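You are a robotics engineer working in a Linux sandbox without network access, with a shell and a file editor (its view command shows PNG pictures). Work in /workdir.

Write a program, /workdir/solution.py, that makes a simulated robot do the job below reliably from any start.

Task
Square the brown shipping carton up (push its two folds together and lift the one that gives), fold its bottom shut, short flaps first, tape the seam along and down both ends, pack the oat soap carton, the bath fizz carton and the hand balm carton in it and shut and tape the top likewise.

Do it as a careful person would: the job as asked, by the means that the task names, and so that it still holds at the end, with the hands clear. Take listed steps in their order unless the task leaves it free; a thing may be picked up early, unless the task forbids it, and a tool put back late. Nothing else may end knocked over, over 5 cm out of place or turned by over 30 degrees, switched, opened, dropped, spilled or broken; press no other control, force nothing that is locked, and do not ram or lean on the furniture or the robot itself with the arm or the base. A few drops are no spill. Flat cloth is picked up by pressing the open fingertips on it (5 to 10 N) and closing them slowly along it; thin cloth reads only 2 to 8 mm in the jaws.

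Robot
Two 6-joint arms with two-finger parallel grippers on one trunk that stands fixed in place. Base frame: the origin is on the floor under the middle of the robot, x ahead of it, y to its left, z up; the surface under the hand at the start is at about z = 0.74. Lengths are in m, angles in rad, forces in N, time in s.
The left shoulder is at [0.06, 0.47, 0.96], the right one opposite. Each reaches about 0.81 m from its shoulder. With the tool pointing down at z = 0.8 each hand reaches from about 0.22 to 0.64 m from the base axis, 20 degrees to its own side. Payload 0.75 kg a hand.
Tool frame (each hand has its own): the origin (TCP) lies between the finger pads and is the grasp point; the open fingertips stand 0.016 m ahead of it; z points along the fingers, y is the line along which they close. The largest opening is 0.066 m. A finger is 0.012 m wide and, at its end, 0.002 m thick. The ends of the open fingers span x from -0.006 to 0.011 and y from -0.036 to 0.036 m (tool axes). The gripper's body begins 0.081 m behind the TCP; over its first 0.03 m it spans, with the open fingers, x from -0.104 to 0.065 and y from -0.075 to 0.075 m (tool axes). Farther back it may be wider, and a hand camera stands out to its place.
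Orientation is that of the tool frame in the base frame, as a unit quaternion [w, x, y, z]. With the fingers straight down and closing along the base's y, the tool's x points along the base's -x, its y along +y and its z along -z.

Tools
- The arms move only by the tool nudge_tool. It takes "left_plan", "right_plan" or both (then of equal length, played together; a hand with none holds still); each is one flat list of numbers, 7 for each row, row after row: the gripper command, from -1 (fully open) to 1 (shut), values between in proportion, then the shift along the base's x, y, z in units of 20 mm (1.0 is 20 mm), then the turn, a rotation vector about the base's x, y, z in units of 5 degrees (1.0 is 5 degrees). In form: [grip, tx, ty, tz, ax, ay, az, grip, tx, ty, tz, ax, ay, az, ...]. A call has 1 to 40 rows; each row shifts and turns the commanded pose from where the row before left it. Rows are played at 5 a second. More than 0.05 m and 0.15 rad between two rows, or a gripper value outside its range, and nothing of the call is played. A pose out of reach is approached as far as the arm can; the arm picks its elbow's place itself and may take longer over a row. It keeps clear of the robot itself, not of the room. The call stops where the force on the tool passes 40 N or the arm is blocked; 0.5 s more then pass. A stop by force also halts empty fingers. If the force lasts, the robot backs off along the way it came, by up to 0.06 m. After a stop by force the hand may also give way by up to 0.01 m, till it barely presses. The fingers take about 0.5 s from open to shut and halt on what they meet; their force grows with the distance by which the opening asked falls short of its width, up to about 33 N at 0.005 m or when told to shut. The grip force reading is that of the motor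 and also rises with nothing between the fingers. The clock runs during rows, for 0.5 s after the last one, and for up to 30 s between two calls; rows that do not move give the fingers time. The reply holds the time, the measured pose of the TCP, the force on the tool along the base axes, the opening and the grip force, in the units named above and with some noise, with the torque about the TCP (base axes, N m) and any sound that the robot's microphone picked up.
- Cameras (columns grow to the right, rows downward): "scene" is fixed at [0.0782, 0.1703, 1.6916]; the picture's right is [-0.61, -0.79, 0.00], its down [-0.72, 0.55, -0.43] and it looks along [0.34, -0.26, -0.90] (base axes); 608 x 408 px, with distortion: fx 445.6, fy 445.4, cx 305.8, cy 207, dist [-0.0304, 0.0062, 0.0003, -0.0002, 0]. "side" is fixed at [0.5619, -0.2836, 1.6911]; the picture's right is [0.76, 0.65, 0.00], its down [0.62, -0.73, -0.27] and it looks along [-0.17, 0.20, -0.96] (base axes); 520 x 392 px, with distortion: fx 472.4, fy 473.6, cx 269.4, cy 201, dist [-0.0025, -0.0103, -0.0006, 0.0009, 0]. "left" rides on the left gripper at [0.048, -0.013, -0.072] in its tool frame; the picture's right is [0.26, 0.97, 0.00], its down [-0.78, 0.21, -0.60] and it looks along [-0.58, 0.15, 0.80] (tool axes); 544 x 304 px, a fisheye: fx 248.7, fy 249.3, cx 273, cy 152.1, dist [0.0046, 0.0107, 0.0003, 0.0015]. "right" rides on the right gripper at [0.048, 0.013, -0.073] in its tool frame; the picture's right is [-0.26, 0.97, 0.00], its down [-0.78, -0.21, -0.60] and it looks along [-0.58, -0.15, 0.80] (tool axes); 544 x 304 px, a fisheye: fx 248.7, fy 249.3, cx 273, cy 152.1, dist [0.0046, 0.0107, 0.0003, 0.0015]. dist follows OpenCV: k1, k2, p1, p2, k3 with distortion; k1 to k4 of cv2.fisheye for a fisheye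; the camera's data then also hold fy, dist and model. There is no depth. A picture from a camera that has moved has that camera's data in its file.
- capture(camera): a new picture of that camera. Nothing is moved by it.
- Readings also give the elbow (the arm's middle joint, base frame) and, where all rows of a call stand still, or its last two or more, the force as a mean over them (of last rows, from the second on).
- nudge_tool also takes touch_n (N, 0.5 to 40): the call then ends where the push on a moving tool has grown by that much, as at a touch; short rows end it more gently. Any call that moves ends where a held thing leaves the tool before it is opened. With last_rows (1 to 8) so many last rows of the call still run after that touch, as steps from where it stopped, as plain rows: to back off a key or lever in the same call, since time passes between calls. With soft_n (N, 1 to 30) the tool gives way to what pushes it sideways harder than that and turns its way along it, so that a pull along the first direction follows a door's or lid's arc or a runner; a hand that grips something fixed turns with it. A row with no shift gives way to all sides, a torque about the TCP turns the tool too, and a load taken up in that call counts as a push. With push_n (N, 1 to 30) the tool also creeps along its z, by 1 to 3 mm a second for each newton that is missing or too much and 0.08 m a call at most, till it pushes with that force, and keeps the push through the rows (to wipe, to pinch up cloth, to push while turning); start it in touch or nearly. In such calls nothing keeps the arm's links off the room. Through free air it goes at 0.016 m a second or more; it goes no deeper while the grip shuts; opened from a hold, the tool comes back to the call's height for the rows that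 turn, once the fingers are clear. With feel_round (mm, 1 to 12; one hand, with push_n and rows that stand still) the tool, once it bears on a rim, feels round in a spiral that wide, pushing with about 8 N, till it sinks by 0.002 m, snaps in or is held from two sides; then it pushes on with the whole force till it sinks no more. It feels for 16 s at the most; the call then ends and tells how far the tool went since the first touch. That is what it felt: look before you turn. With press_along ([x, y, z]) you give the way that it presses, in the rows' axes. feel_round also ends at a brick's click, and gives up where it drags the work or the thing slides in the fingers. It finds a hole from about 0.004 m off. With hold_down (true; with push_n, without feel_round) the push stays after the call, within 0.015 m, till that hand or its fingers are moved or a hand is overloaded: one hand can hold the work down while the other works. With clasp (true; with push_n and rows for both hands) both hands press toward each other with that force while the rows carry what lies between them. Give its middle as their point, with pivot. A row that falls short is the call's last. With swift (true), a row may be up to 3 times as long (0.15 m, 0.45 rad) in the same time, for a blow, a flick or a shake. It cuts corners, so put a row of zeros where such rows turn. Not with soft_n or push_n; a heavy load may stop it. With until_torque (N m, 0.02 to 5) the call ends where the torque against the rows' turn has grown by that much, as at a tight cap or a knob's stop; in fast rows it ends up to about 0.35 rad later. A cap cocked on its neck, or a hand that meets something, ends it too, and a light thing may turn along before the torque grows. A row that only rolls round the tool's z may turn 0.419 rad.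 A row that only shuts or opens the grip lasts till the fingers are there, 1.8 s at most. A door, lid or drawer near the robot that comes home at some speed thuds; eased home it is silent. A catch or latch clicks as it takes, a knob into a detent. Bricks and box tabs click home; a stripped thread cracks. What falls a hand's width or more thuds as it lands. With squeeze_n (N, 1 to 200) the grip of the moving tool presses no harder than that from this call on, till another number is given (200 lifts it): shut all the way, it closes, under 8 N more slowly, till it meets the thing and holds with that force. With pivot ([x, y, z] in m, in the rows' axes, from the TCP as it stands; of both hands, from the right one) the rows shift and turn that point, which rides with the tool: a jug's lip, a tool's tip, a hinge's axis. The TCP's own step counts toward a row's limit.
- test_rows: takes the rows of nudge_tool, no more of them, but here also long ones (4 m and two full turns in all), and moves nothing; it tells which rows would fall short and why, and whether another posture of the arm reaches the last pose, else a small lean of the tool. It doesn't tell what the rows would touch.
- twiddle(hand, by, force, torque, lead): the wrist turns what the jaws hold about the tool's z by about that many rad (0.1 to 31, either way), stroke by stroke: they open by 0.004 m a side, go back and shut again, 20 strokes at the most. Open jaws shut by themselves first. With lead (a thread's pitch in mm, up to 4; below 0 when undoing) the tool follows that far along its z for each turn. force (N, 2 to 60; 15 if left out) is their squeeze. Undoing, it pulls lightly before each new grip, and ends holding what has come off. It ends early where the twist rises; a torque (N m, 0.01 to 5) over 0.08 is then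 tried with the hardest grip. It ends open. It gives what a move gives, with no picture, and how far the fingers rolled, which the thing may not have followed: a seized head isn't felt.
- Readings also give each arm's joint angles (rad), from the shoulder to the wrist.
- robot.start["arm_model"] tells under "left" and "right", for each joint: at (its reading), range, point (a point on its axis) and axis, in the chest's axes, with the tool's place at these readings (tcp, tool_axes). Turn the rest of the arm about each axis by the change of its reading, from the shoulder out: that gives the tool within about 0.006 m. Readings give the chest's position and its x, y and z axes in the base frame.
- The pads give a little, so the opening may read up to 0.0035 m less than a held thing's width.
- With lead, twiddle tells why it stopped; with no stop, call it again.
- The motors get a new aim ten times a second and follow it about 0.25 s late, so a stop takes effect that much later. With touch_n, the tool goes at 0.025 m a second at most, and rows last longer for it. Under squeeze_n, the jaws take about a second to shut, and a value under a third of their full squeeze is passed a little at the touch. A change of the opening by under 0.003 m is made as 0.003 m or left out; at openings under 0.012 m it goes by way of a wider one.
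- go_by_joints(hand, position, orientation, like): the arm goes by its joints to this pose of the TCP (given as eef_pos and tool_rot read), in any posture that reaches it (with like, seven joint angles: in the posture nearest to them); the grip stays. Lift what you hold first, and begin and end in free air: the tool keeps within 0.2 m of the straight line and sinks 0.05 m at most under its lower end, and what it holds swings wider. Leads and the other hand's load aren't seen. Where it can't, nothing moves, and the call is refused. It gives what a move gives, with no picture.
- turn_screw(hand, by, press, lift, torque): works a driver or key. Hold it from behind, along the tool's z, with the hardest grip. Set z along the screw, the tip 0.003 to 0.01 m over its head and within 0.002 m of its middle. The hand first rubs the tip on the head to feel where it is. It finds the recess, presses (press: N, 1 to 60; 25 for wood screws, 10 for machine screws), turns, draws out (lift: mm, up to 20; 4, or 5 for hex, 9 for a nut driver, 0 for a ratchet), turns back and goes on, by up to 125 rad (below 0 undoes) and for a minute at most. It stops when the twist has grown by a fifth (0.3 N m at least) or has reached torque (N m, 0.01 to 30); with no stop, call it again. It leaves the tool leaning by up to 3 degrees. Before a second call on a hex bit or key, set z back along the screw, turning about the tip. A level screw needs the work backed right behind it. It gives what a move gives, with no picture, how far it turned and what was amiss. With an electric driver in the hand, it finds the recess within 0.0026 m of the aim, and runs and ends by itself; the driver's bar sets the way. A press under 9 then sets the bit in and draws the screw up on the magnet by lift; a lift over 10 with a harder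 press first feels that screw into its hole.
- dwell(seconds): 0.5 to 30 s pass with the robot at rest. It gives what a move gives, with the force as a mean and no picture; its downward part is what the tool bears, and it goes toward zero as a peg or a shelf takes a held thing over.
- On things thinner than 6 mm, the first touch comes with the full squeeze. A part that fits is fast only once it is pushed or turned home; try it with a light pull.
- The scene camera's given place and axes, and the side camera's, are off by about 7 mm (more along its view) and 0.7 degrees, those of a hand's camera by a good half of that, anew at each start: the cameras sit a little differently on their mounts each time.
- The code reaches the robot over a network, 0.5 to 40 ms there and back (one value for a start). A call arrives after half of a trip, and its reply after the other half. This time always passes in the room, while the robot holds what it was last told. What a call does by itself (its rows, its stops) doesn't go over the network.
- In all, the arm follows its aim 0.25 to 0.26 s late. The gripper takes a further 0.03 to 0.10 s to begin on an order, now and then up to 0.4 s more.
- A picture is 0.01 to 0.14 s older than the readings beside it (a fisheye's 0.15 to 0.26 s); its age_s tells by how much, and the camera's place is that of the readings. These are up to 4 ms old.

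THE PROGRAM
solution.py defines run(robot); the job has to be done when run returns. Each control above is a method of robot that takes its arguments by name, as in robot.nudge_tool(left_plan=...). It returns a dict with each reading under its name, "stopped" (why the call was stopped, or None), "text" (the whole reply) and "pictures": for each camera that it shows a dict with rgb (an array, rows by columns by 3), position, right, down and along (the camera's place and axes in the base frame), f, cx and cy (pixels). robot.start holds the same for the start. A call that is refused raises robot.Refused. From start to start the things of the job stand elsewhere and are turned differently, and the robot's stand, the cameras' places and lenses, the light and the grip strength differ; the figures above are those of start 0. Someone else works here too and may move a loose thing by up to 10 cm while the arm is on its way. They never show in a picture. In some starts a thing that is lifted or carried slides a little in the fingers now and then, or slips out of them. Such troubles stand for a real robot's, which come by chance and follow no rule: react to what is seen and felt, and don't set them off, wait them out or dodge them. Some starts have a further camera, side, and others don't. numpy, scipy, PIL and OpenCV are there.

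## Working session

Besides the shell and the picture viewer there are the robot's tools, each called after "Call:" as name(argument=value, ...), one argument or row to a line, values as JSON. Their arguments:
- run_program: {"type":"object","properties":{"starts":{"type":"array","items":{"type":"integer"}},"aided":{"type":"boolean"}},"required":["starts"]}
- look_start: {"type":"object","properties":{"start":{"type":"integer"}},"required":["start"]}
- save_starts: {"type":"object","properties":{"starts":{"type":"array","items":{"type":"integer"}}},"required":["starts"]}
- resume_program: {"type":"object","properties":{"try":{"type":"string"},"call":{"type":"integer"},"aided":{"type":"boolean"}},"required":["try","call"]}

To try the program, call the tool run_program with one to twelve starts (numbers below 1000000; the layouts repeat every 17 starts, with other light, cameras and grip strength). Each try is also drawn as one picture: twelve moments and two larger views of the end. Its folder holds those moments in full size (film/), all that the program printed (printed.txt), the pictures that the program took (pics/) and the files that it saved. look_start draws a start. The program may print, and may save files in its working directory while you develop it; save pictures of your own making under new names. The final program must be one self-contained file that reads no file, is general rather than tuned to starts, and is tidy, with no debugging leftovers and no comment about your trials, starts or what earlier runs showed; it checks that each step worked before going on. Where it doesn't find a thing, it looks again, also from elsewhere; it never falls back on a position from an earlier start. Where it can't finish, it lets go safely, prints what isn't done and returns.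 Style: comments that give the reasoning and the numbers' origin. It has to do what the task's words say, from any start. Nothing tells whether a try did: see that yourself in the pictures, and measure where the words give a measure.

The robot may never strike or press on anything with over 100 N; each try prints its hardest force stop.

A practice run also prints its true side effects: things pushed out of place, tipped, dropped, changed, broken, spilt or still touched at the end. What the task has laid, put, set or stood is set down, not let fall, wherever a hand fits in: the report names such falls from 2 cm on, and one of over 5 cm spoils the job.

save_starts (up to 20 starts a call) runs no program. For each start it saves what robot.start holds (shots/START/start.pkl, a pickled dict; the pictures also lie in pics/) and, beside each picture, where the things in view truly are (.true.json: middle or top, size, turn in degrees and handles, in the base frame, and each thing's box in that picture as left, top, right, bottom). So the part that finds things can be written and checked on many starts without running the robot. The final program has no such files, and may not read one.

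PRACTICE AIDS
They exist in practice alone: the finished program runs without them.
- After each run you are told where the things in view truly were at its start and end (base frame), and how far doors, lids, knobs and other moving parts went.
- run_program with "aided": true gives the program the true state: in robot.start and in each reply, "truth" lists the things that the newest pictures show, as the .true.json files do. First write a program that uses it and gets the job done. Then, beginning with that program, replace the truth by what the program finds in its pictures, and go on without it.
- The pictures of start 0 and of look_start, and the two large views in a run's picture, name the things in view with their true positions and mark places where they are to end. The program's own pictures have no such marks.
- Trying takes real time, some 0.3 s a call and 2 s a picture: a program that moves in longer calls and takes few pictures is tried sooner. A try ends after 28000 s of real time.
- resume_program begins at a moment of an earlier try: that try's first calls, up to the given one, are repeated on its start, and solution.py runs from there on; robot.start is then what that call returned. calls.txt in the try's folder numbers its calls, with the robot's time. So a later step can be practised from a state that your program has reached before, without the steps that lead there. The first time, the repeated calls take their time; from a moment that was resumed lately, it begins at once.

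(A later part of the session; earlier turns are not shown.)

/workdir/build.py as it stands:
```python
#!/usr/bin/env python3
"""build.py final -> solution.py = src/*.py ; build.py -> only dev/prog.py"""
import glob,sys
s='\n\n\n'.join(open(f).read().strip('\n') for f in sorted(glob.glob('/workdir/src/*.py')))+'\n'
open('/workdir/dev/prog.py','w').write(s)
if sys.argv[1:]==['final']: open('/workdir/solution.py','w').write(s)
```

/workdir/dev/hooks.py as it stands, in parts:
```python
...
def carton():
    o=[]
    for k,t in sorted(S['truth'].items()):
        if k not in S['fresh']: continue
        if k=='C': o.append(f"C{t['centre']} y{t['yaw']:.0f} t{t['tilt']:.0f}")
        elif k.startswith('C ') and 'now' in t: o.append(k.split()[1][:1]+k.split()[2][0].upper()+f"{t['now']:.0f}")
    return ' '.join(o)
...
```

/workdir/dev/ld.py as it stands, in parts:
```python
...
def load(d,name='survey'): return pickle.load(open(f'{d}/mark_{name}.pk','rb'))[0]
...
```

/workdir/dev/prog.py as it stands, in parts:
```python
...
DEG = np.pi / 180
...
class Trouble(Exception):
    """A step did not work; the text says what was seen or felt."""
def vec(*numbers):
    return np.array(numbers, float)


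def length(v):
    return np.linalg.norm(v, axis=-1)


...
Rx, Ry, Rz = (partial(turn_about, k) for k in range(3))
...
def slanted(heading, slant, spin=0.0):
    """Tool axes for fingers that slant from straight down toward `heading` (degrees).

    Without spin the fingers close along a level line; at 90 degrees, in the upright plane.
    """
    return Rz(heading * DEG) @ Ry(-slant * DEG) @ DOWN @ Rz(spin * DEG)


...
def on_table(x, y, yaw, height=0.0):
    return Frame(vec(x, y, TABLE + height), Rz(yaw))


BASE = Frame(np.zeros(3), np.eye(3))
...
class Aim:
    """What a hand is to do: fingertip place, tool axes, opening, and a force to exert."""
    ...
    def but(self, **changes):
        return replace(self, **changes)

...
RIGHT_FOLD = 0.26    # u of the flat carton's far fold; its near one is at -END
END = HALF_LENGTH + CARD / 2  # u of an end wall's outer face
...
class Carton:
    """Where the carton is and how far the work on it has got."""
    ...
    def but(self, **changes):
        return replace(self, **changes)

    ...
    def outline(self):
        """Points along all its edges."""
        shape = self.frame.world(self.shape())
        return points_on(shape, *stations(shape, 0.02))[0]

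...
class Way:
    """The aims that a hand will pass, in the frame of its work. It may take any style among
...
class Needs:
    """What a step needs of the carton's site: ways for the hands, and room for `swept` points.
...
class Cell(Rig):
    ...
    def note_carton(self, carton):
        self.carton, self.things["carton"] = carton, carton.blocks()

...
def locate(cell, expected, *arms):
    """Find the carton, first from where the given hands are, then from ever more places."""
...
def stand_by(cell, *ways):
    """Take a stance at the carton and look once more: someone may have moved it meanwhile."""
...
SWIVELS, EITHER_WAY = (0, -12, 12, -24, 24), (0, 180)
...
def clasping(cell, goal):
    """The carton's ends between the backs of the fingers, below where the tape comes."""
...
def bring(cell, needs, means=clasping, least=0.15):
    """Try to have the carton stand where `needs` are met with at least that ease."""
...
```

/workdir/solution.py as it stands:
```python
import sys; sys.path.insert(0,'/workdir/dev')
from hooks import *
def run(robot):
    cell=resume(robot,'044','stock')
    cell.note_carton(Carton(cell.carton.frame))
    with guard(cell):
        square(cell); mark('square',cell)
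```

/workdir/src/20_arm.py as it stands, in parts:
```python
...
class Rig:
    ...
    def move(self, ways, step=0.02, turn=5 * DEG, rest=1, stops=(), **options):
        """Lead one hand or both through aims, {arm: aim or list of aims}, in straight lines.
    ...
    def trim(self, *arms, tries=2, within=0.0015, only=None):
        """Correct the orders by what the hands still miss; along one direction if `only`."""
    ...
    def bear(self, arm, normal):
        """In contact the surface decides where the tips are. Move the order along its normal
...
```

```bash
cd /workdir && cat runs/010_start8/solution.py; echo; cut -c1-200 runs/010_start8/log.txt; echo ----; cat runs/011_start8/solution.py; cut -c1-200 runs/011_start8/log.txt; echo ---; cat runs/012_start8/solution.py; cut -c1-200 runs/012_start8/log.txt; echo; cut -c1-170 runs/047_start13/log.txt | tail -50
```

```text
import sys; sys.path.insert(0,'/workdir/dev')
from bot import *
def run(robot):
    b=Bot(robot,None,'/workdir/runs/008_start8/mark_fold.pk')
    o,yaw=b.mem['o'],b.mem['yaw']; eu=Rz(yaw)@X; ev=Rz(yaw)@Y
    P=lambda u,v,z:o+u*eu+v*ev+z*Z
    U=lambda h:(Rz(-yaw)@(b.p[h]+.016*b.R[h][:,2]-o)*1e3).round(1)
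    RL=tilt(yaw,35*D,-90*D); RR=tilt(yaw+np.pi,22*D,90*D)
    L=lambda u,z:(tip(P(u,0,z),RL),RL,1); Rr=lambda u,z:(tip(P(u,0,z),RR),RR,1)
    b.go('left',*L(-.112,-.0005),step=.003,hold=2); b.log(U('left'))
    for z in (.009,.011,.013):
        b.go('right',*Rr(.268,z),step=.005,hold=2); b.trim('right',tol=.0006); b.log(U('right'))
        b.go('right',*Rr(.245,z),step=.004,hold=2); b.log(U('left'),U('right'))
        b.go('right',*Rr(.20,z+.001),step=.004,hold=2); b.log(U('left'),U('right')); b.snap('right',f'a{z}')
        b.go('right',*Rr(.20,z+.03),step=.004,hold=2); b.log(U('left'),U('right')); b.snap('right',f'b{z}')
        if b.truth['C right wall']['now']>4: break
        b.go('right',*Rr(.20,z),step=.004)
        b.go('right',*Rr(.27,z+.005),step=.01)

#13  t18 l[0.373 0.036 0.754] e[2 2 2][0 -0 -0] F[-2 2 1] w0 
[-113.2    1.8    1.1]
#14  t19 r[0.469 -0.350 0.767] e[1 -1 3][0 -0 -0] F[-0 -0 1] w0 
#15 trim t20 r[0.468 -0.349 0.764] e[0 0 -0][0 0 -1] F[-1 -0 1] w0 
[267.8   0.5   9. ]
#16  t22 r[0.467 -0.336 0.763] e[5 -10 -1][0 -0 -1] F[2 -4 1] w0 
[-113.3    3.7    0.6] [255.5   2.6   8.5]
#17  t26 r[0.470 -0.332 0.761] e[20 -49 -3][-1 -1 -5] F[3 -18 7] w0 
[-116.5    8.9   -0.2] [252.8   7.7   6.5]
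#18 snap right a0.009 C[0.404, -0.072, 0.742] y-77 t0 bB0 bT0 bW178 fB0 fT0 lB0 lT0 lW2 rB-0 rW2 gun[0.464, -0.5, 0.769] y25 t0
#19  t28 r[0.468 -0.330 0.783] e[17 -47 -11][-1 -0 -5] F[5 -16 -0] w0 
[-116.7    8.8   -0.2] [250.2   5.9  28.3]
#20 snap right b0.009 C[0.404, -0.072, 0.742] y-77 t0 bB0 bT0 bW170 fB0 fT0 lB0 lT0 lW10 rB-0 rW10 gun[0.464, -0.5, 0.769] y25 t0
----
import sys; sys.path.insert(0,'/workdir/dev')
from bot import *
def run(robot):
    b=Bot(robot,None,'/workdir/runs/008_start8/mark_fold.pk')
    o,yaw=b.mem['o'],b.mem['yaw']; eu=Rz(yaw)@X; ev=Rz(yaw)@Y
    P=lambda u,v,z:o+u*eu+v*ev+z*Z
    U=lambda h:(Rz(-yaw)@(b.p[h]+.016*b.R[h][:,2]-o)*1e3).round(1)
    RL=tilt(yaw,35*D,-90*D); RR=tilt(yaw+np.pi,22*D,90*D)
    L=lambda u,z:(tip(P(u,0,z),RL),RL,1); Rr=lambda u,z,R=RR:(tip(P(u,0,z),R),R,1)
    b.go('left',*L(-.112,-.0005),step=.003,hold=2); b.log(U('left'))
    z=.009
    b.go('right',*Rr(.268,z),step=.005,hold=2); b.trim('right',tol=.0006); b.log(U('right'))
    b.go('right',*Rr(.245,z),step=.004,hold=2)
    b.go('right',*Rr(.20,z+.001),step=.004,hold=2)
    b.go('right',*Rr(.20,z+.03),step=.004,hold=2); b.log(U('left'),U('right'))
    def arc(th,pre,r=.15):
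        t=th*D; R=tilt(yaw+np.pi,(22+min(th,90)*.3)*D,90*D)
        return Rr(.10+r*np.cos(t)+.004-pre,.0035+r*np.sin(t)+.005,R)
    for th,pre in ((20,.03),(30,.015),(45,.005),(60,0)):
        b.go('right',*arc(th,pre),step=.006,hold=1); b.log(U('left'),U('right')); b.snap('scene',f'a{th}')
    for th in (75,90):
        b.go('right',*arc(th,0,.14),step=.006,hold=1); b.log(U('left'),U('right')); b.snap('scene',f'a{th}')
    b.snap('left','sq'); b.snap('right','sq')
    b.mark('sq')
    b.go('right',*arc(60,-.01,.14),step=.006,hold=1); b.snap('scene','r1')
    b.go('right',*arc(30,-.03,.16),step=.006,hold=1); b.snap('scene','r2'); b.dwell(10); b.snap('scene','r3')
#13  t18 l[0.374 0.036 0.755] e[2 1 2][0 -0 -0] F[-2 2 1] w0 
[-113.     2.2    1.7]
#14  t19 r[0.469 -0.350 0.767] e[1 -1 3][0 -0 -0] F[-0 -0 1] w0 
#15 trim t20 r[0.468 -0.348 0.764] e[1 0 -0][0 -0 -1] F[-1 -0 1] w0 
#16 trim t21 r[0.466 -0.349 0.763] e[-1 -0 -0][-0 0 0] F[-1 -0 0] w0 
[267.9  -1.    8.6]
#17  t24 r[0.466 -0.337 0.763] e[4 -10 -1][-0 -0 -0] F[2 -4 1] w0 
#18  t27 r[0.469 -0.333 0.761] e[18 -50 -3][-1 -1 -4] F[3 -19 8] w0 
#19  t29 r[0.468 -0.330 0.784] e[17 -47 -10][-1 -0 -4] F[5 -17 0] w0 
[-116.3    9.2   -0.1] [250.4   5.2  29.3]
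#20  t31 r[0.462 -0.327 0.804] e[7 -28 -10][-2 0 -2] F[3 -11 0] w0 
[-116.5    9.3   -0.1] [244.3   0.   49.8]
#21 snap scene a20 C[0.403, -0.072, 0.742] y-77 t0 bB0 bT0 bW161 fB0 fT0 lB0 lT0 lW19 rB-0 rW19 gun[0.464, -0.5, 0.769] y25 t0
#22  t33 r[0.457 -0.319 0.826] e[1 -15 -11][-1 1 -1] F[2 -5 -0] w0 
[-116.4    9.3   -0. ] [234.3  -2.6  72.5]
#23 snap scene a30 C[0.402, -0.073, 0.742] y-77 t0 bB0 bT0 bW152 fB0 fT0 lB0 lT0 lW28 rB-0 rW28 gun[0.464, -0.5, 0.769] y25 t0
#24  t35 r[0.453 -0.303 0.855] e[1 -12 -13][-1 1 -1] F[0 -4 -2] w0 
[-116.3    9.3   -0. ] [217.3  -2.7 101.8]
#25 snap scene a45 C[0.402, -0.073, 0.744] y-78 t1 bB0 bT0 bW140 fB0 fT0 lB0 lT0 lW40 rB-0 rW40 gun[0.464, -0.5, 0.769] y25 t0
#26  t37 r[0.448 -0.275 0.879] e[1 -9 -12][-1 1 -1] F[1 -3 -2] w0 
[-116.2    9.3   -0. ] [187.8  -1.4 126.3]
#27 snap scene a60 C[0.403, -0.074, 0.742] y-77 t0 bB0 bT0 bW124 fB0 fT0 lB0 lT0 lW56 rB-0 rT-0 rW56
#28  t39 r[0.444 -0.241 0.896] e[7 -11 0][-0 0 -2] F[-1 -7 10] w0 
[-116.3    9.4   -0.1] [152.4   4.  144.2]
#29 snap scene a75 C[0.405, -0.074, 0.742] y-76 t0 bB0 bT0 bW108 fB0 fT0 lB0 lT0 lW72 rB-0 rT-0 rW72
#30  t41 r[0.440 -0.210 0.903] e[11 -15 4][-1 -0 -2] F[-1 -9 8] w0 
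[-116.3    9.4   -0.1] [121.    7.4 152.4]
#31 snap scene a90 C[0.405, -0.074, 0.743] y-76 t1 bB0 bT0 bW96 fB-0 fT0 lB0 lT0 lW84 rB-0 rT-0 rW84
#32 snap left sq C[0.405, -0.074, 0.743] y-76 t1 bB0 bT0 bW96 fB-0 fT0 lB0 lT0 lW84 rB-0 rT-0 rW84
#33 snap right sq C[0.405, -0.074, 0.743] y-76 t1 bB0 bT0 bW96 fB-0 fT0 lB0 lT0 lW84 rB-0 rT-0 rW84
MARK sq call 33
#34  t44 r[0.450 -0.271 0.882] e[2 0 -0][-0 0 -0] F[-1 -0 -0] w0 
#35 snap scene r1 C[0.403, -0.074, 0.742] y-77 t0 bB0 bT0 bW122 fB0 fT0 lB0 lT0 lW58 rB-0 rT-0 rW58
#36  t48 r[0.466 -0.353 0.842] e[-3 3 -0][-0 1 0] F[-2 1 0] w0 
#37 snap scene r2 C[0.402, -0.077, 0.742] y-76 t0 bB0 bW150 fB0 fT0 lB0 lT0 lW30 rB-0 rT-0 rW30 gun[0.464, -0.5, 0.769] y25 t0
#39 snap scene r3 C[0.402, -0.078, 0.742] y-76 t0 bB0 bW150 fB0 fT0 lB0 lT0 lW30 rB-0 rT-0 rW30 gun[0.464, -0.5, 0.769] y25 t0
---
import sys; sys.path.insert(0,'/workdir/dev')
from bot import *
def run(robot):
    b=Bot(robot,None,'/workdir/runs/011_start8/mark_sq.pk')
    o,yaw=b.mem['o'],b.mem['yaw']; eu=Rz(yaw)@X; ev=Rz(yaw)@Y
    P=lambda u,v,z:o+u*eu+v*ev+z*Z
    U=lambda h:(Rz(-yaw)@(b.p[h]+.016*b.R[h][:,2]-o)*1e3).round(1)
    RL=tilt(yaw,35*D,-90*D); RR=tilt(yaw+np.pi,45*D,90*D)
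    L=lambda u,z:(tip(P(u,0,z),RL),RL,1); Rr=lambda u,z,R=RR:(tip(P(u,0,z),R),R,1)
    def arc(th,pre=0,r=.15):
        t=th*D
        return Rr(.10+r*np.cos(t)+.003-pre,.0035+r*np.sin(t)-.003)
    b.go('right',*arc(84,.003),step=.004,hold=1)
    b.path('left',[L(-.14,.03),L(-.25,.25)]); b.snap('scene','a')
    def sweep(a,c):
        b.path('right',[arc(t) for t in np.linspace(a,c,int(abs(c-a)/3)+1)[1:]],hold=1); b.log(U('right')); b.snap('scene',f'a{c}')
    sweep(84,105); sweep(105,125)
    b.mark('o125')
    sweep(125,145); sweep(145,160)
    b.mark('o160')
    sweep(160,125)
    b.path('right',[arc(t,-.01,.16) for t in np.linspace(125,50,26)[1:]],hold=1); b.snap('scene','r'); b.dwell(10); b.snap('scene','r2')
#34  t42 r[0.439 -0.211 0.903] e[7 -5 2][1 1 -2] F[1 -2 8] w0 
#35  t45 l[0.340 0.164 0.998] e[2 -4 -5][1 1 -0] F[0 -0 -2] w0 
#36 snap scene a C[0.405, -0.074, 0.742] y-76 t0 bB0 bT0 bW97 fB0 fT0 lB0 lT0 lW83 rB-0 rT-0 rW83
#37  t47 r[0.419 -0.156 0.899] e[0 0 3][0 0 -0] F[-2 -3 5] w0 
[ 64.1   0.2 148.1]
#38 snap scene a105 C[0.405, -0.074, 0.742] y-76 t0 bB0 bT0 bW75 fB0 fT0 lB0 lT0 lW105 rB-0 rT-0 rW105
#39  t49 r[0.405 -0.109 0.877] e[-3 1 2][-0 0 0] F[-2 -0 4] w0 
[ 15.2  -2.2 125.2]
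#40 snap scene a125 C[0.405, -0.074, 0.742] y-76 t0 bB0 bT0 bW54 fB0 fT0 lB0 lT0 lW126 rB-0 rT-0 rW126
MARK o125 call 40
#41  t51 r[0.409 -0.076 0.862] e[10 -1 24][2 -0 -2] F[-6 -10 24] w0 
[-16.5  10.3 110.5]
#42 snap scene a145 C[0.414, -0.057, 0.742] y-78 t0 bB0 bT0 bW45 fB0 fT0 lB0 lT0 lW135 rB-0 rT-0 rW135
#43  t53 r[0.418 -0.056 0.861] e[0 0 0][0 0 0] F[2 2 3] w0 row 6 (right hand): F passed its limit at 41 N (t
[-34.2  24.  111. ]
#44 snap scene a160 C[0.423, -0.037, 0.742] y-78 t0 bB0 bT0 bW45 fB0 fT0 lB0 lT0 lW135 rB-0 rT-0 rW135
MARK o160 call 44
#45  t56 r[0.406 -0.108 0.872] e[-2 2 -3][-0 -0 0] F[2 2 1] w0 
[ 14.5  -1.4 120.7]
#46 snap scene a125 C[0.407, -0.079, 0.742] y-76 t0 bB0 bT0 bW51 fB1 fT0 lB0 lT0 lW129 rB-0 rT-0 rW129
#47  t62 r[0.456 -0.303 0.882] e[1 0 8][0 -0 0] F[-1 0 0] w0 
#48 snap scene r C[0.407, -0.079, 0.742] y-76 t0 bB0 bT0 bW91 fB1 lB0 lT0 lW89 rB-0 rT-0 rW89 gun[0.464, -0.5, 0.769] y25 t0
#50 snap scene r2 C[0.407, -0.079, 0.742] y-76 t0 bB0 bT0 bW91 fB1 lB0 lT0 lW89 rB-0 rT-0 rW89 gun[0.464, -0.5, 0.769] y25 t0

#83 nu init:36 t91 l[0.494 0.014 0.842] e[3 1 2][-0 -0 0] F[-1 2 1] w0 
#84 ca init:36 t91   C[0.455, -0.131, 0.742] y-104 t0 bB0 bT0 bW178 fB0 fT0 lB0 lT0 lW2
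#85 nu init:36 t92 r[0.381 -0.418 0.848] e[-1 -1 -1][-0 0 -0] F[2 0 -0] w0 
#86 ca init:36 t92   C[0.455, -0.131, 0.742] y-104 t0 bB0 bT0 bW178 fT0 lB0 lT0 lW2 rB-0 rW2
   find flat n2 (0.03,) found 0.78 at [452 -138] -104.1 off [3 -1] 0.1 truth [8 -1] -0.1 0.1s
#87 nu square:1326 t94 l[0.482 -0.019 0.762] e[-0 -3 2][-0 -0 -0] F[-0 1 -0] w0 | r[0.383 -0.402 0.774] e[-3 0 0][-0 0 -0] F[1 0 1] w0 
#88 nu square:1327 t96 l[0.482 -0.023 0.745] e[1 -0 2][-0 -0 -0] F[-4 3 1] w0 | r[0.383 -0.398 0.747] e[-4 -0 -2][0 0 0] F[0 -1 2] w0 
#89 nu square:1328 t98 l[0.482 -0.023 0.743] e[1 -1 -0][-0 -0 -0] F[-4 3 1] w0 
#90 nu square:1329 t99 r[0.389 -0.398 0.749] e[2 -0 0][-0 -0 0] F[-1 1 -0] w0 
#91 nu square:1329 t100 r[0.387 -0.397 0.749] e[1 1 0][0 -0 0] F[1 0 0] w0 
#92 nu square:1329 t101 r[0.385 -0.398 0.748] e[-1 -0 -1][0 0 -0] F[2 -0 -1] w0 
#93 nu square:1330 t102 l[0.482 -0.025 0.742] e[2 2 2][-0 -0 0] F[-5 7 4] w0 | r[0.386 -0.392 0.749] e[-2 -1 -0][-0 1 -0] F[-1 -0 1] w0 
#94 nu raise_through:1322 t104 l[0.482 -0.026 0.742] e[2 2 2][-0 -0 1] F[-0 6 6] w0 | r[0.389 -0.388 0.750] e[1 3 1][0 -0 0] F[-3 -4 1] w0 
#95 nu raise_through:1322 t106 l[0.483 -0.028 0.742] e[4 -0 2][-0 -0 -0] F[-0 22 1] w0 | r[0.390 -0.388 0.750] e[1 3 1][0 -0 0] F[-4 -17 0] w0 
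#96 nu raise_through:1322 t108 l[0.482 -0.030 0.742] e[2 -2 2][-0 -0 -0] F[0 19 -0] w0 | r[0.390 -0.385 0.782] e[0 2 2][0 -0 0] F[-1 -15 -1] w0 
#97 nu raise_through:1322 t114 l[0.482 -0.030 0.742] e[2 -2 2][-1 0 1] F[3 -3 6] w0 | r[0.408 -0.319 0.880] e[1 -1 1][-0 0 -0] F[-1 -3 -2] w0 
#98 nu square:1341 t117 l[0.482 -0.027 0.742] e[2 0 2][-0 0 1] F[0 2 3] w0 | r[0.426 -0.273 0.890] e[6 -11 -0][-1 -0 -1] F[-4 -8 2] w0 
#99 nu square:1342 t121 l[0.500 0.061 0.980] e[-2 2 -10][1 1 0] F[0 0 -2] w0  heard: thud
#100 nu square:1343 t127 r[0.450 -0.144 0.848] e[-0 0 1][-0 -0 -0] F[-1 -1 0] w0 
#101 nu square:1344 t133 r[0.409 -0.318 0.937] e[2 -2 -1][-0 -0 -0] F[2 -0 -1] w0 
#102 nu look:1108 t134 l[0.501 0.062 0.986] e[-1 2 -4][1 0 0] F[3 -2 0] w66 
#103 go look:1108 t135 l[0.450 0.002 0.964] e[1 1 2][0 -1 -0] F[1 -0 1] w66 
#104 nu init:36 t136 l[0.450 0.002 0.964] e[1 1 2][0 -1 -0] F[1 -0 1] w66 
#105 ca init:36 t136   C[0.45, 0.021, 0.768] y-96 t14 bB-1 bT-1 bW155 fB0 fT1 lB0 lT0 lW25 rB1 rW25
#106 nu look:1108 t138 r[0.408 -0.318 0.937] e[1 -2 -1][-0 0 -0] F[2 1 -1] w66 
#107 go look:1108 t139 r[0.388 -0.276 0.947] e[0 -1 -1][-1 -0 0] F[0 -0 1] w66 
#108 nu init:36 t140 r[0.387 -0.275 0.947] e[-1 -0 -1][-0 -0 0] F[0 0 1] w66 
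#109 ca init:36 t140   C[0.45, 0.021, 0.768] y-96 t14 bB-1 bT-1 bW155 fB0 fT1 lB0 lT0 lW25 rB1 rT1 rW25
   find lying n2 (0.12,) found 0.18 at [547 -196] -83.2 off [33 106] 20.9 truth [206 119] 12.8 0.2s
#110 go look:1108 t143 l[0.519 -0.004 0.952] e[0 1 1][-0 -1 -0] F[-4 2 0] w66 
#111 nu init:36 t144 l[0.520 -0.004 0.952] e[1 0 2][-0 -0 0] F[-4 3 -1] w66 
#112 ca init:36 t144   C[0.45, 0.021, 0.768] y-96 t14 bB-1 bT-1 bW155 fB0 fT1 lB0 lT0 lW25 rB1 rW25
#113 go look:1108 t146 r[0.482 -0.290 0.945] e[0 -1 0][-0 -0 0] F[-3 -0 1] w66 
#114 nu init:36 t147 r[0.483 -0.290 0.944] e[1 -1 0][-0 -0 0] F[-2 1 -0] w66 
#115 ca init:36 t147   C[0.45, 0.021, 0.768] y-96 t14 bB-1 bT-1 bW155 fB0 fT1 lB0 lT0 lW25 rT1 rW25
   find lying n4 (0.12,) found 0.15 at [438 -113] -97.2 off [-21 -20] 6.9 truth [135 2] -1.2 0.4s
#116 go look:1108 t150 l[0.360 -0.069 0.978] e[-2 -1 -5][0 0 0] F[2 -2 -0] w66 
#117 nu init:36 t151 l[0.360 -0.070 0.979] e[-2 -1 -4][0 0 -0] F[1 -3 0] w66 
#118 ca init:36 t151   C[0.45, 0.021, 0.768] y-96 t14 bB-1 bT-1 bW155 fB0 lB0 lT0 lW25 rB1 rT1 rW25
#119 go look:1108 t152 r[0.481 -0.220 0.995] e[-1 2 -2][0 0 0] F[-0 0 -2] w66 
#120 nu init:36 t153 r[0.481 -0.220 0.996] e[-1 1 -1][-0 0 0] F[0 -0 -1] w66 
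#121 ca init:36 t153   C[0.45, 0.021, 0.768] y-96 t14 bB-1 bT-1 bW155 fB0 fT1 lB0 lT0 lW25 rB1
   find lying n6 (0.2,) found 0.13 at [499 -122] -90.7 off [-28 42] 13.4 truth [137 64] 5.3 0.7s
#122 go look:1108 t155 l[0.418 -0.053 0.996] e[4 3 -1][0 -1 0] F[1 -1 2] w66 
#123 nu init:36 t156 l[0.417 -0.053 0.995] e[3 3 -1][0 0 1] F[-2 1 -0] w66 
#124 ca init:36 t156   bB-1 bT-1 bW155 fB0 fT1 lB0 lT0 lW25
#125 go look:1108 t158 r[0.447 -0.158 1.014] e[-1 1 -3][-0 1 0] F[0 0 -1] w66 
#126 nu init:36 t159 r[0.447 -0.158 1.014] e[-0 1 -3][-0 0 0] F[-0 0 -1] w66 
#127 ca init:36 t159   bB-1 bT-1 bW155 fB0 fT1 lB0 lT0 lW25
TROUBLE cannot find the carton lying
```

```bash
cd /workdir && cat > src/62_squaring.py <<'EOF'
# ======================================================================================
# Squaring the carton up, and rolling it over
# ======================================================================================

OVERBENT = 135 * DEG  # the creases spring back by some 45 degrees, so the walls go this far


def at_left_fold(out=0.0, up=0.0, push=0.0, slant=30):
    """Fingertips as a stop for the left fold. Pressed to the table, they cannot ride over it."""
    return Aim(vec(-END - out, 0, up), slanted(0, slant, -90), push=vec(push, 0, 0 if up else -4))


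def at_right_fold(angle, out=0.0, up=0.0, push=0.0):
    """Fingertips on the right fold, which swings about the far end of the wall on the table.

    At first they must meet the edge of the upper layer, 9 mm up; the lower one only locks.
    """
    tip = vec(RIGHT_FOLD - 0.15, 0, 0.009 + up) + (0.15 + out) * (Ry(-angle) @ X)
    return Aim(tip, slanted(180, min(45, 22 + 0.3 * angle / DEG), 90), push=-push * X)


def in_the_notch(angle, out=0.0, press=0.0):
    """The same fold has become a corner, with a notch between the edges of its two walls."""
    return at_right_fold(angle, out, up=-0.005).but(push=-press * vec(0.25, 0, 1))


def squaring_needs(cell):
    stages = [Carton(BASE, "lying", skew=90 * DEG - angle) for angle in DEG * vec(2, 20, 40, 90, 135)]
    rising = [in_the_notch(angle) for angle in np.linspace(0, OVERBENT, 4)[1:]]
    return Needs([Way(cell.left, [at_left_fold(0.04, 0.1), at_left_fold(0.012), at_left_fold(slant=38)], SWIVELS[:3], EITHER_WAY),
                  Way(cell.right, [at_right_fold(0, 0.03, 0.1), at_right_fold(0, 0.012), *rising], SWIVELS[:3], EITHER_WAY)],
                 np.vstack([stage.outline() for stage in stages]), on_table(0.39, -0.16, -85 * DEG))


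def square(cell):
    """Push the folds together, lift the right one, and bend the walls on past square."""
    left, right = cell.arms
    needs = squaring_needs(cell)
    if not bring(cell, needs, dragging, least=0.4):
        # It has to be turned as well, which takes both hands: first drag it into their reach.
        bring(cell, Needs(clasping(cell, cell.carton.frame), Carton(BASE).outline(), needs.usual), dragging)
        bring(cell, needs)
    stance = stand_by(cell, *needs.ways)

    def squeeze(angle, force, up=0.0):
        """The left hand leans back as its wall comes up. A tip that slips runs far off its aim."""
        stance.move({left: at_left_fold(push=force, slant=30 + angle / 10),
                     right: at_right_fold(angle * DEG, up=up, push=force)}, step=0.005, rest=2)
        if max(length(arm.tip - arm.aim.tip) for arm in cell.arms) > 0.02:
            raise Trouble(f"a fold slipped or did not give, at {angle} degrees")

    up = 0
    stance.move({left: at_left_fold(0.012, 0.02), right: at_right_fold(0, 0.012, 0.025)})
    stance.move({left: at_left_fold(0.006, 0.003), right: at_right_fold(0, 0.008, up)}, step=0.006, rest=2)
    cell.trim(left)
    cell.trim(right, within=0.0006, tries=3)
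    stance.move({left: at_left_fold(0.006)}, rest=2)
    stance.move({left: at_left_fold(0.001), right: at_right_fold(0, 0.001, up)}, step=0.003)
    for angle, force in (0, 4), (0, 9), (0, 15), (12, 15):
        squeeze(angle, force, up)
    for angle, force in (20, 9), (30, 5), (45, 4), (60, 4):
        squeeze(angle, force)
    # The left hand is in the way from here on, so the right one has to pin the carton down.
    stance.move({left: [at_left_fold(push=4, slant=38)] * 3,
                 right: [at_right_fold(72 * DEG, up=-0.003, push=4), in_the_notch(85 * DEG).but(push=-4 * X),
                         in_the_notch(85 * DEG, press=14)]}, step=0.005, rest=2)
    cell.bear(right, Z)
    stance.move({left: [at_left_fold(0.005, 0.003, slant=38), at_left_fold(0.03, 0.03, slant=38), at_left_fold(0.09, 0.25)]}, rest=0)
    stance.move({right: [in_the_notch(angle, press=press) for angle, press in zip(np.linspace(85 * DEG, OVERBENT, 9),
                                                                                  np.linspace(14, 8, 9))]}, step=0.007, rest=4)
    stance.move({right: [in_the_notch(angle, out) for angle, out in zip(np.linspace(OVERBENT, 70 * DEG, 7),
                                                                        np.geomspace(0.001, 0.06, 7))]}, step=0.01)
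    cell.note_carton(Carton(stance.site, "lying"))
    locate(cell, cell.carton)
EOF
./build.py; cat solution.py
```

```text
import sys; sys.path.insert(0,'/workdir/dev')
from hooks import *
def run(robot):
    cell=resume(robot,'044','stock')
    cell.note_carton(Carton(cell.carton.frame))
    with guard(cell):
        square(cell); mark('square',cell)
```

Call:
resume_program(
  try="044_start13",
  call=68,
  aided=true,
)

```text
start 13: the program ran to its end; ended at 107 s after 27 calls; force stops 0; side effects: carton is still touched; picture: runs/049_start13/film.png
truly, at the start (base frame, m): oat soap carton middle [0.352, 0.143, 0.764], turned -63.0 degrees; brown shipping carton inside top [0.427, -0.095, 0.818], turned -104.0 degrees; bath fizz carton middle [0.432, 0.166, 0.768], turned -63.0 degrees; hand balm carton middle [0.501, 0.207, 0.765], turned -63.0 degrees; brown shipping carton back bottom flap middle [0.347, -0.229, 0.751], turned to 0.0 degrees (shut 90.0, open 0.0); brown shipping carton front bottom flap middle [0.384, -0.084, 0.742], turned to 0.0 degrees (shut 90.0, open 0.0); brown shipping carton back wall middle [0.433, -0.251, 0.751], turned to 178.0 degrees (shut 90.0, open 0.0); brown shipping carton left bottom flap middle [0.397, -0.051, 0.748], turned to 0.0 degrees (shut 90.0, open 0.0); brown shipping carton left wall middle [0.479, -0.072, 0.748], turned to 2.0 degrees (shut 90.0, open 0.0); green work board middle [0.427, 0.17, 0.744], turned -63.0 degrees; brown shipping carton back top flap middle [0.519, -0.273, 0.751], turned to 0.0 degrees (shut 90.0, open 0.0); brown shipping carton front top flap middle [0.556, -0.128, 0.742], turned to 0.0 degrees (shut 90.0, open 0.0); brown shipping carton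 left top flap middle [0.561, -0.093, 0.748], turned to 0.0 degrees (shut 90.0, open 0.0)
truly, at the end (base frame, m): brown shipping carton middle [0.409, -0.169, 0.742], turned -98.0 degrees; oat soap carton middle [0.352, 0.143, 0.764], turned -63.0 degrees; brown shipping carton inside top [0.365, -0.162, 0.819], turned -98.0 degrees; bath fizz carton middle [0.432, 0.166, 0.768], turned -63.0 degrees; hand balm carton middle [0.501, 0.207, 0.765], turned -63.0 degrees; brown shipping carton back wall middle [0.388, -0.317, 0.751], turned to 178.0 degrees (shut 90.0, open 0.0); brown shipping carton left wall middle [0.414, -0.134, 0.748], turned to 2.0 degrees (shut 90.0, open 0.0); brown shipping carton back bottom flap middle [0.3, -0.304, 0.751], turned to 0.0 degrees (shut 90.0, open 0.0); brown shipping carton left top flap middle [0.498, -0.146, 0.748], turned to 0.0 degrees (shut 90.0, open 0.0); brown shipping carton left bottom flap middle [0.33, -0.122, 0.748], turned to 0.0 degrees (shut 90.0, open 0.0); brown shipping carton back top flap middle [0.476, -0.329, 0.751], turned to 0.0 degrees (shut 90.0, open 0.0); brown shipping carton front top flap middle [0.497, -0.181, 0.742], turned to 0.0 degrees (shut 90.0, open 0.0); brown shipping carton front bottom flap middle [0.321, -0.156, 0.742], turned to 0.0 degrees (shut 90.0, open 0.0); red tape gun middle [0.453, -0.524, 0.769], turned -6.0 degrees; green work board middle [0.427, 0.17, 0.744], turned -63.0 degrees; carton leaflet middle [0.725, -0.082, 0.873], turned -92.0 degrees
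truly, parts that move: brown shipping carton back bottom flap turns from 90 (shut) to 0 (open) degrees: 0 at the start, 0 to 0 on the way, 0 at the end; brown shipping carton front bottom flap turns from 90 (shut) to 0 (open) degrees: 0 at the start, 0 to 0 on the way, 0 at the end; brown shipping carton back wall turns from 90 (shut) to 0 (open) degrees: 178 at the start, 178 to 178 on the way, 178 at the end; brown shipping carton left bottom flap turns from 90 (shut) to 0 (open) degrees: 0 at the start, 0 to 0 on the way, 0 at the end; brown shipping carton left wall turns from 90 (shut) to 0 (open) degrees: 2 at the start, 2 to 2 on the way, 2 at the end; brown shipping carton back top flap turns from 90 (shut) to 0 (open) degrees: 0 at the start, 0 to 0 on the way, 0 at the end; brown shipping carton front top flap turns from 90 (shut) to 0 (open) degrees: 0 at the start, 0 to 0 on the way, 0 at the end; brown shipping carton left top flap turns from 90 (shut) to 0 (open) degrees: 0 at the start, 0 to 0 on the way, 0 at the end
TROUBLE a fold slipped or did not give, at 0 degrees
```

```bash
cd /workdir; ./st | tail -48
```

```text
resume /workdir/runs/044_start13/mark_stock.pk 0.0
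#69 go stand_by:1199 t72 r[0.409 -0.339 0.981] e[-1 -0 1][-0 0 1] F[-2 -1 -2] w66 
#70 go stand_by:1199 t73 r[0.449 -0.181 0.874] e[-1 2 2][0 -0 1] F[-2 -1 0] w66 
#72 ca init:36 t74   bB0 bT0 bW178 fB0 fT0 lB0 lT0 lW2
   find flat n1 (0.03,) found 0.77 at [469 -111] -104.6 off [-2 0] -0.0  0.1s
#73 nu shift:1247 t76 r[0.452 -0.180 0.769] e[1 1 2][0 -0 0] F[0 -1 1] w66 
#74 nu shift:1248 t77 r[0.449 -0.182 0.765] e[-2 -1 -2][-0 0 -0] F[-1 -1 0] w66 
#75 nu shift:1249 t82 r[0.404 -0.222 0.751] e[3 1 -1][0 -0 -0] F[2 1 -1] w66 
#76 nu shift:1250 t84 r[0.401 -0.227 0.868] e[-1 -3 -4][-1 1 -1] F[1 -0 -2] w66 
#78 ca init:36 t86   bB0 bT0 bW178 fB0 fT0 lB0 lT0 lW2
   find flat n1 (0.03,) found 0.79 at [424 -149] -103.9 off [-4 4] 0.6  0.1s
#79 nu stand_by:1199 t87 l[0.343 0.166 1.068] e[-0 -1 -1][0 0 -0] F[3 -3 2] w0 
#80 go stand_by:1199 t89 l[0.463 0.002 0.842] e[2 2 2][0 -0 -0] F[-2 2 0] w0 
#81 nu stand_by:1199 t90 r[0.402 -0.225 0.870] e[1 -2 -2][-0 0 -1] F[1 0 0] w0 
#82 go stand_by:1199 t92 r[0.355 -0.431 0.849] e[0 -1 0][-0 0 -0] F[2 -0 -2] w0 
#84 ca init:36 t93   C[0.427, -0.145, 0.742] y-104 t0 bB0 bT0 bW178 fB0 fT0 lB0 lT0 lW2
#86 ca init:36 t94   C[0.427, -0.145, 0.742] y-104 t0 bB0 bT0 bW178 fB0 lB0 lT0 lW2 rB-0 rW2
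   find flat n2 (0.03,) found 0.81 at [424 -151] -104.2 off [2 0] -0.2 truth [6 -1] -0.2 0.2s
#87 nu square:1338 t96 l[0.453 -0.029 0.760] e[-2 -0 0][0 -0 -0] F[-4 3 1] w0 | r[0.354 -0.414 0.774] e[-3 0 0][-0 0 0] F[1 0 1] w0 
#88 nu square:1339 t98 l[0.454 -0.034 0.744] e[0 1 1][0 -0 0] F[-3 4 1] w0 | r[0.353 -0.411 0.747] e[-5 0 -2][0 1 0] F[-1 -1 1] w0 
#89 nu square:1341 t99 r[0.362 -0.410 0.749] e[4 1 -0][-0 -1 0] F[-1 0 0] w0 
#90 nu square:1341 t100 r[0.361 -0.412 0.750] e[2 -1 1][0 -0 -0] F[2 0 -1] w0 
#91 nu square:1341 t101 r[0.355 -0.410 0.748] e[-3 1 -1][-0 1 0] F[2 -0 -2] w0 
#92 nu square:1342 t103 l[0.454 -0.035 0.742] e[0 0 2][-0 -0 -0] F[-3 5 10] w0 
#93 nu square:1343 t104 l[0.454 -0.035 0.742] e[2 5 2][0 0 0] F[-8 11 12] w0 | r[0.356 -0.404 0.749] e[-5 0 0][-0 0 1] F[-1 -0 0] w0 
#94 nu squeeze:1332 t105 l[0.454 -0.036 0.742] e[2 5 2][0 0 0] F[-4 10 9] w0 | r[0.357 -0.398 0.750] e[-3 5 1][0 0 1] F[-1 -1 0] w0 
#95 nu squeeze:1332 t107 l[0.425 -0.063 0.742] e[-27 -22 2][-1 0 -3] F[-1 2 1] w0 | r[0.359 -0.390 0.752] e[-2 13 3][1 0 2] F[-1 0 -1] w0 
TROUBLE a fold slipped or did not give, at 0 degrees
```

```bash
cd /workdir; ls runs/049_start13 runs/049_start13/film; cat runs/049_start13/calls.txt | tail -8; ./vv 84 86 2 1
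```

```text
runs/049_start13:
calls.txt
film
film.png
log.txt
pics
printed.txt
solution.py
v0072_right.pkl
v0078_right.pkl
v0084_left.pkl
v0086_right.pkl

runs/049_start13/film:
00_69s.png
01_76s.png
02_76s.png
03_82s.png
04_89s.png
05_89s.png
06_94s.png
07_94s.png
08_99s.png
09_105s.png
10_105s.png
11_107s.png
88 97.8 s nudge_tool
89 99.0 s nudge_tool
90 100.2 s nudge_tool
91 101.3 s nudge_tool
92 102.7 s nudge_tool
93 104.0 s nudge_tool
94 105.4 s nudge_tool
95 106.7 s nudge_tool
```

View /workdir/runs/049_start13/film.png

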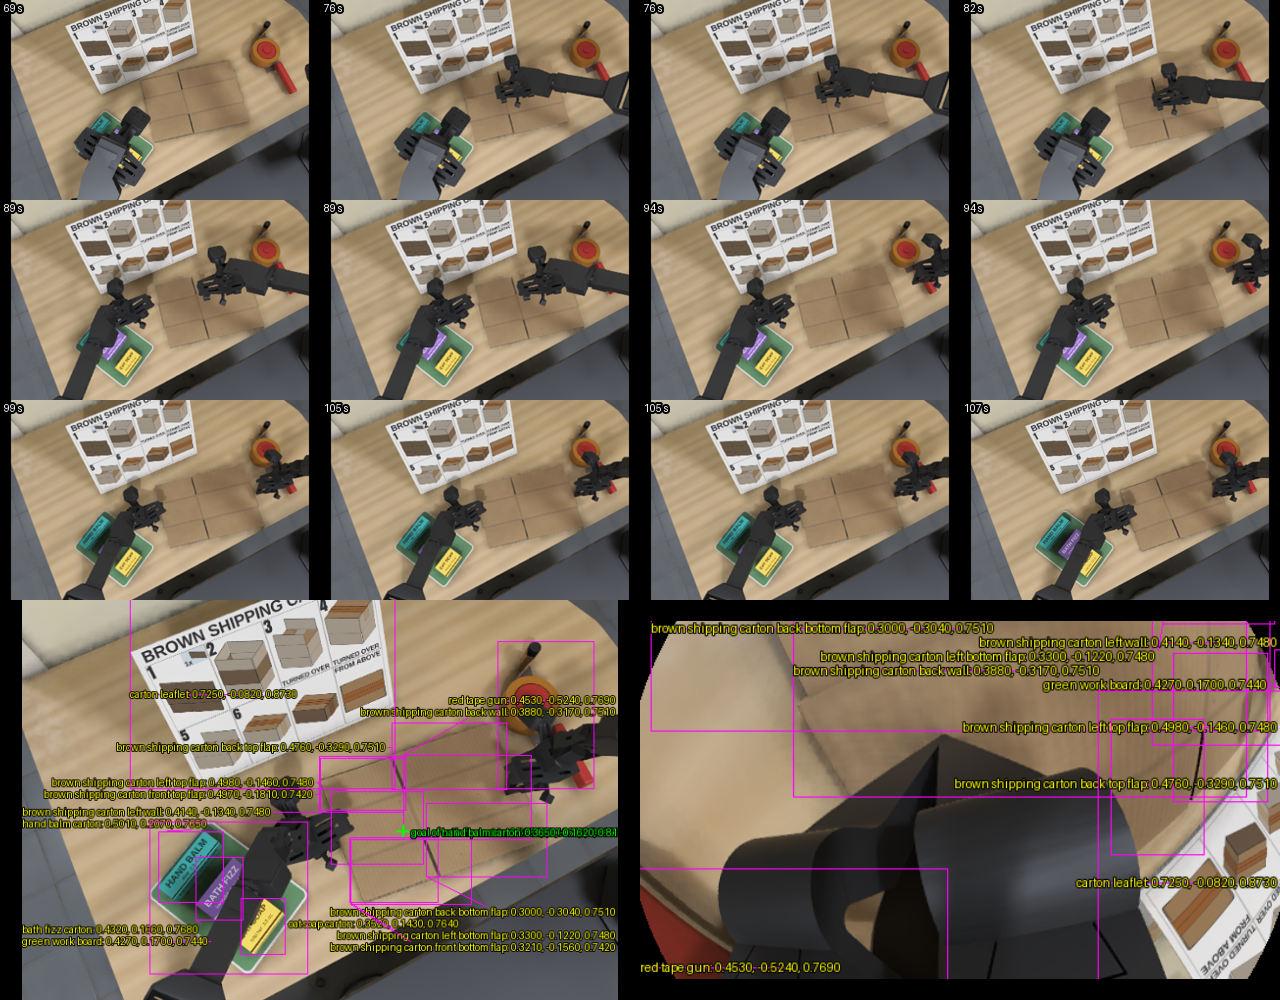

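```bash
cd /workdir && for r in 008 009; do tail -n +2 runs/${r}_start8/solution.py | cut -c1-220; cut -c1-190 runs/${r}_start8/log.txt | tail -42; echo ======; done; python3 - <<'EOF'
import json,glob
for p in sorted(glob.glob('/workdir/shots/13/pics/*scene.true.json'))[:1]:
    for t in json.load(open(p)) if isinstance(json.load(open(p)),list) else json.load(open(p))['things']:
        if 'shipping' in t['name']: print({k:v for k,v in t.items() if k!='box'})
EOF
```

```text
from bot import *
def run(robot):
    b=Bot(robot,np.load('/workdir/dev/calT8.npy'))
    b.go('left',[.3,.3,1.05],DOWN,1)
    p,R=look_pose('right',[.40,-.2,.98],[.72,-.2,.87],xhint=-Z)
    b.go('right',p,R,-1,hold=2); b.snap('right','leaf')
    b.go('right',[.3,-.45,1.05],DOWN,1)
    b.snap('side','a')
    c=b.truth['C']; yaw=c['yaw']*D; o=A([*c['centre'][:2],.74]); eu=Rz(yaw)@X; ev=Rz(yaw)@Y
    P=lambda u,v,z:o+u*eu+v*ev+z*Z
    RL=tilt(yaw,35*D,-90*D); RR=tilt(yaw+np.pi,22*D,90*D)
    b.log(RL,RR)
    L=lambda u,z:(tip(P(u,0,z),RL),RL,1); Rr=lambda u,z:(tip(P(u,0,z),RR),RR,1)
    b.go2(L(-.125,.08),Rr(.275,.08))
    b.go2(L(-.12,.012),Rr(.272,.012),step=.015,hold=2); b.trim('left','right')
    b.go('left',*L(-.12,-.008),step=.003,touch_n=3)
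    b.log('tip',b.p['left']+.016*b.R['left'][:,2]-o)
    b.snap('left','b'); b.snap('right','b'); b.snap('scene','b')
    b.mem.update(o=o,yaw=yaw)
    b.mark('fold')
#1  t2 l[0.303 0.298 1.053] e[3 -2 3][-0 -0 0] F[2 -1 0] w0 
#2  t5 r[0.487 -0.208 0.984] e[-1 -0 6][0 -0 1] F[0 0 1] w66 
#3 snap right leaf C[0.401, -0.083, 0.742] y-76 t0 bB0 bT0 bW178 fB0 fT0 lT0 lW2 rB-0 rT-0 rW2
#4  t8 r[0.299 -0.450 1.049] e[-1 -0 -1][1 1 -0] F[-0 -0 -1] w0 
#5 snap side a C[0.401, -0.083, 0.742] y-76 t0 bB0 bT0 bW178 rB-0 rT-0 rW2 gun[0.464, -0.5, 0.769] y25 t0
[[-0.9703 -0.1982  0.1388]
 [-0.2419  0.7948 -0.5565]
 [-0.     -0.5736 -0.8192]] [[-0.9703 -0.2243 -0.0906]
 [-0.2419  0.8996  0.3635]
 [-0.      0.3746 -0.9272]]
#6  t11 l[0.365 0.053 0.833] e[-4 6 0][1 0 1] F[-2 3 1] w0 | r[0.462 -0.359 0.837] e[-7 -3 2][1 1 -0] F[-2 -0 0] w0 
#7  t13 l[0.367 0.048 0.766] e[-3 5 1][0 0 1] F[-1 2 1] w0 | r[0.467 -0.355 0.772] e[-1 -2 6][1 0 0] F[1 -0 1] w0 
#8 trim t14 l[0.370 0.042 0.765] e[0 0 -0][0 -0 0] F[-2 2 1] w0 | r[0.468 -0.352 0.767] e[0 1 0][0 -0 -0] F[0 0 1] w0 
#9  t16 l[0.369 0.041 0.753] e[0 0 0][0 0 0] F[0 -1 2] w0 row 7 (left hand): F changed by as much as was as
tip [-0.0297  0.1151  0.0001]
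#10 snap left b C[0.401, -0.083, 0.742] y-76 t0 bB0 bT0 bW178 fB0 lB0 lT0 lW2 rB-0 rT-0 rW2 gun[0.464, -0.5, 0.769] y25 t0
#11 snap right b C[0.401, -0.083, 0.742] y-76 t0 bB0 bT0 bW178 fB0 lB0 lT0 lW2 rB-0 rT-0 rW2 gun[0.464, -0.5, 0.769] y25 t0
#12 snap scene b C[0.401, -0.083, 0.742] y-76 t0 bB0 bT0 bW178 fB0 fT0 lB0 lT0 lW2 rB-0 rW2 gun[0.464, -0.5, 0.769] y25 t0
MARK fold call 12
======
from bot import *
def run(robot):
    b=Bot(robot,None,'/workdir/runs/008_start8/mark_fold.pk')
    o,yaw=b.mem['o'],b.mem['yaw']; eu=Rz(yaw)@X; ev=Rz(yaw)@Y
    P=lambda u,v,z:o+u*eu+v*ev+z*Z
    U=lambda h:(Rz(-yaw)@(b.p[h]+.016*b.R[h][:,2]-o)*1e3).round(1)
    RL=tilt(yaw,35*D,-90*D); RR=tilt(yaw+np.pi,22*D,90*D)
    L=lambda u,z:(tip(P(u,0,z),RL),RL,1); Rr=lambda u,z:(tip(P(u,0,z),RR),RR,1)
    b.go('left',*L(-.112,-.0005),step=.003,hold=2); b.log(U('left'))
    b.go('right',*Rr(.268,.0075),step=.003,hold=2); b.trim('right'); b.log(U('right'))
    b.go('right',*Rr(.245,.0075),step=.004,hold=2); b.log(U('left'),U('right')); b.snap('left','a'); b.snap('right','a')
    b.go('right',*Rr(.22,.0075),step=.004,hold=2); b.log(U('left'),U('right')); b.snap('right','b')
    b.go('right',*Rr(.22,.02),step=.003,hold=2); b.log(U('left'),U('right')); b.snap('right','c')
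    b.go('right',*Rr(.215,.04),step=.003,hold=2); b.log(U('left'),U('right')); b.snap('right','d'); b.snap('left','d'); b.snap('scene','d')
#13  t18 l[0.373 0.036 0.754] e[2 2 2][0 -0 -0] F[-2 2 1] w0 
[-113.2    1.8    1.1]
#14  t20 r[0.469 -0.350 0.767] e[2 -1 4][0 -1 -0] F[-0 -0 1] w0 
#15 trim t21 r[0.467 -0.348 0.762] e[-0 1 -0][0 0 -0] F[-1 -0 1] w0 
[267.2  -0.1   7.1]
#16  t23 r[0.465 -0.337 0.761] e[4 -10 -1][-0 -0 -1] F[2 -4 2] w0 
[-113.     3.3    0.8] [255.8   1.3   6.1]
#17 snap left a C[0.4, -0.077, 0.742] y-76 t0 bB0 bT0 bW178 fB0 fT0 lB0 lT0 lW2 rB-0 rW2 gun[0.464, -0.5, 0.769] y25 t0
#18 snap right a C[0.4, -0.077, 0.742] y-76 t0 bB0 bT0 bW178 fB0 fT0 lB0 lT0 lW2 rB-0 rW2 gun[0.464, -0.5, 0.769] y25 t0
#19  t25 r[0.468 -0.333 0.760] e[12 -30 -2][-1 -1 -3] F[3 -11 0] w0 
[-115.2    6.8    0.1] [252.7   5.    5. ]
#20 snap right b C[0.403, -0.072, 0.743] y-76 t1 bB0 bT0 bW178 fB0 fT0 lB0 lT0 lW2 rB-0 rW2 gun[0.464, -0.5, 0.769] y25 t0
#21  t27 r[0.466 -0.333 0.763] e[10 -31 -12][-1 0 -3] F[5 -12 -2] w0 
[-115.2    6.9    0.1] [252.8   2.5   8.4]
#22 snap right c C[0.402, -0.073, 0.745] y-76 t0 bB0 bT0 bW178 fB0 fT0 lB0 lT0 lW2 rB-0 rW2 gun[0.464, -0.5, 0.769] y25 t0
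#23  t29 r[0.466 -0.333 0.783] e[11 -35 -12][-1 0 -3] F[4 -12 -1] w0 
[-115.2    6.9    0.1] [252.    2.7  28.3]
#24 snap right d C[0.403, -0.073, 0.75] y-76 t3 bB0 bT0 bW178 fB0 fT0 lB0 lT0 lW2 rB-0 rW2 gun[0.464, -0.5, 0.769] y25 t0
#25 snap left d C[0.403, -0.073, 0.75] y-76 t3 bB0 bT0 bW178 fB0 fT0 lB0 lT0 lW2 rB-0 rW2 gun[0.464, -0.5, 0.769] y25 t0
#26 snap scene d C[0.403, -0.073, 0.75] y-76 t3 bB0 bT0 bW178 fB0 fT0 lB0 lT0 lW2 rB-0 rW2 gun[0.464, -0.5, 0.769] y25 t0
======
{'name': 'brown shipping carton inside', 'top': [0.427, -0.095, 0.818], 'size': [0.208, 0.138], 'yaw': -104.0}
{'name': 'brown shipping carton back bottom flap', 'centre': [0.347, -0.229, 0.751], 'handles': [[0.31, -0.256, 0.751]], 'moves': 'turns', 'axis': [-0.25, -0.97, 0.0], 'pivot': [0.384, -0.239, 0.751], 'now': 0.0, 'shut_open': [90.0, 0.0]}
{'name': 'brown shipping carton front bottom flap', 'centre': [0.384, -0.084, 0.742], 'handles': [[0.364, -0.042, 0.742]], 'moves': 'turns', 'axis': [0.25, 0.97, 0.0], 'pivot': [0.421, -0.093, 0.742], 'now': 0.0, 'shut_open': [90.0, 0.0]}
{'name': 'brown shipping carton back wall', 'centre': [0.433, -0.251, 0.751], 'moves': 'turns', 'axis': [-0.97, 0.25, 0.0], 'pivot': [0.406, -0.358, 0.749], 'now': 178.0, 'shut_open': [90.0, 0.0]}
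{'name': 'brown shipping carton left bottom flap', 'centre': [0.397, -0.051, 0.748], 'handles': [[0.362, -0.067, 0.749]], 'moves': 'turns', 'axis': [-0.25, -0.97, 0.03], 'pivot': [0.434, -0.06, 0.748], 'now': 0.0, 'shut_open': [90.0, 0.0]}
{'name': 'brown shipping carton left wall', 'centre': [0.479, -0.072, 0.748], 'moves': 'turns', 'axis': [-0.97, 0.25, 0.0], 'pivot': [0.46, -0.144, 0.749], 'now': 2.0, 'shut_open': [90.0, 0.0]}
{'name': 'brown shipping carton back top flap', 'centre': [0.519, -0.273, 0.751], 'handles': [[0.548, -0.28, 0.751]], 'moves': 'turns', 'axis': [0.25, 0.97, 0.0], 'pivot': [0.482, -0.264, 0.751], 'now': 0.0, 'shut_open': [90.0, 0.0]}
{'name': 'brown shipping carton front top flap', 'centre': [0.556, -0.128, 0.742], 'handles': [[0.585, -0.135, 0.742]], 'moves': 'turns', 'axis': [-0.25, -0.97, 0.0], 'pivot': [0.519, -0.118, 0.742], 'now': 0.0, 'shut_open': [90.0, 0.0]}
{'name': 'brown shipping carton left top flap', 'centre': [0.561, -0.093, 0.748], 'handles': [[0.59, -0.1, 0.748]], 'moves': 'turns', 'axis': [0.25, 0.97, -0.03], 'pivot': [0.524, -0.083, 0.748], 'now': 0.0, 'shut_open': [90.0, 0.0]}
```

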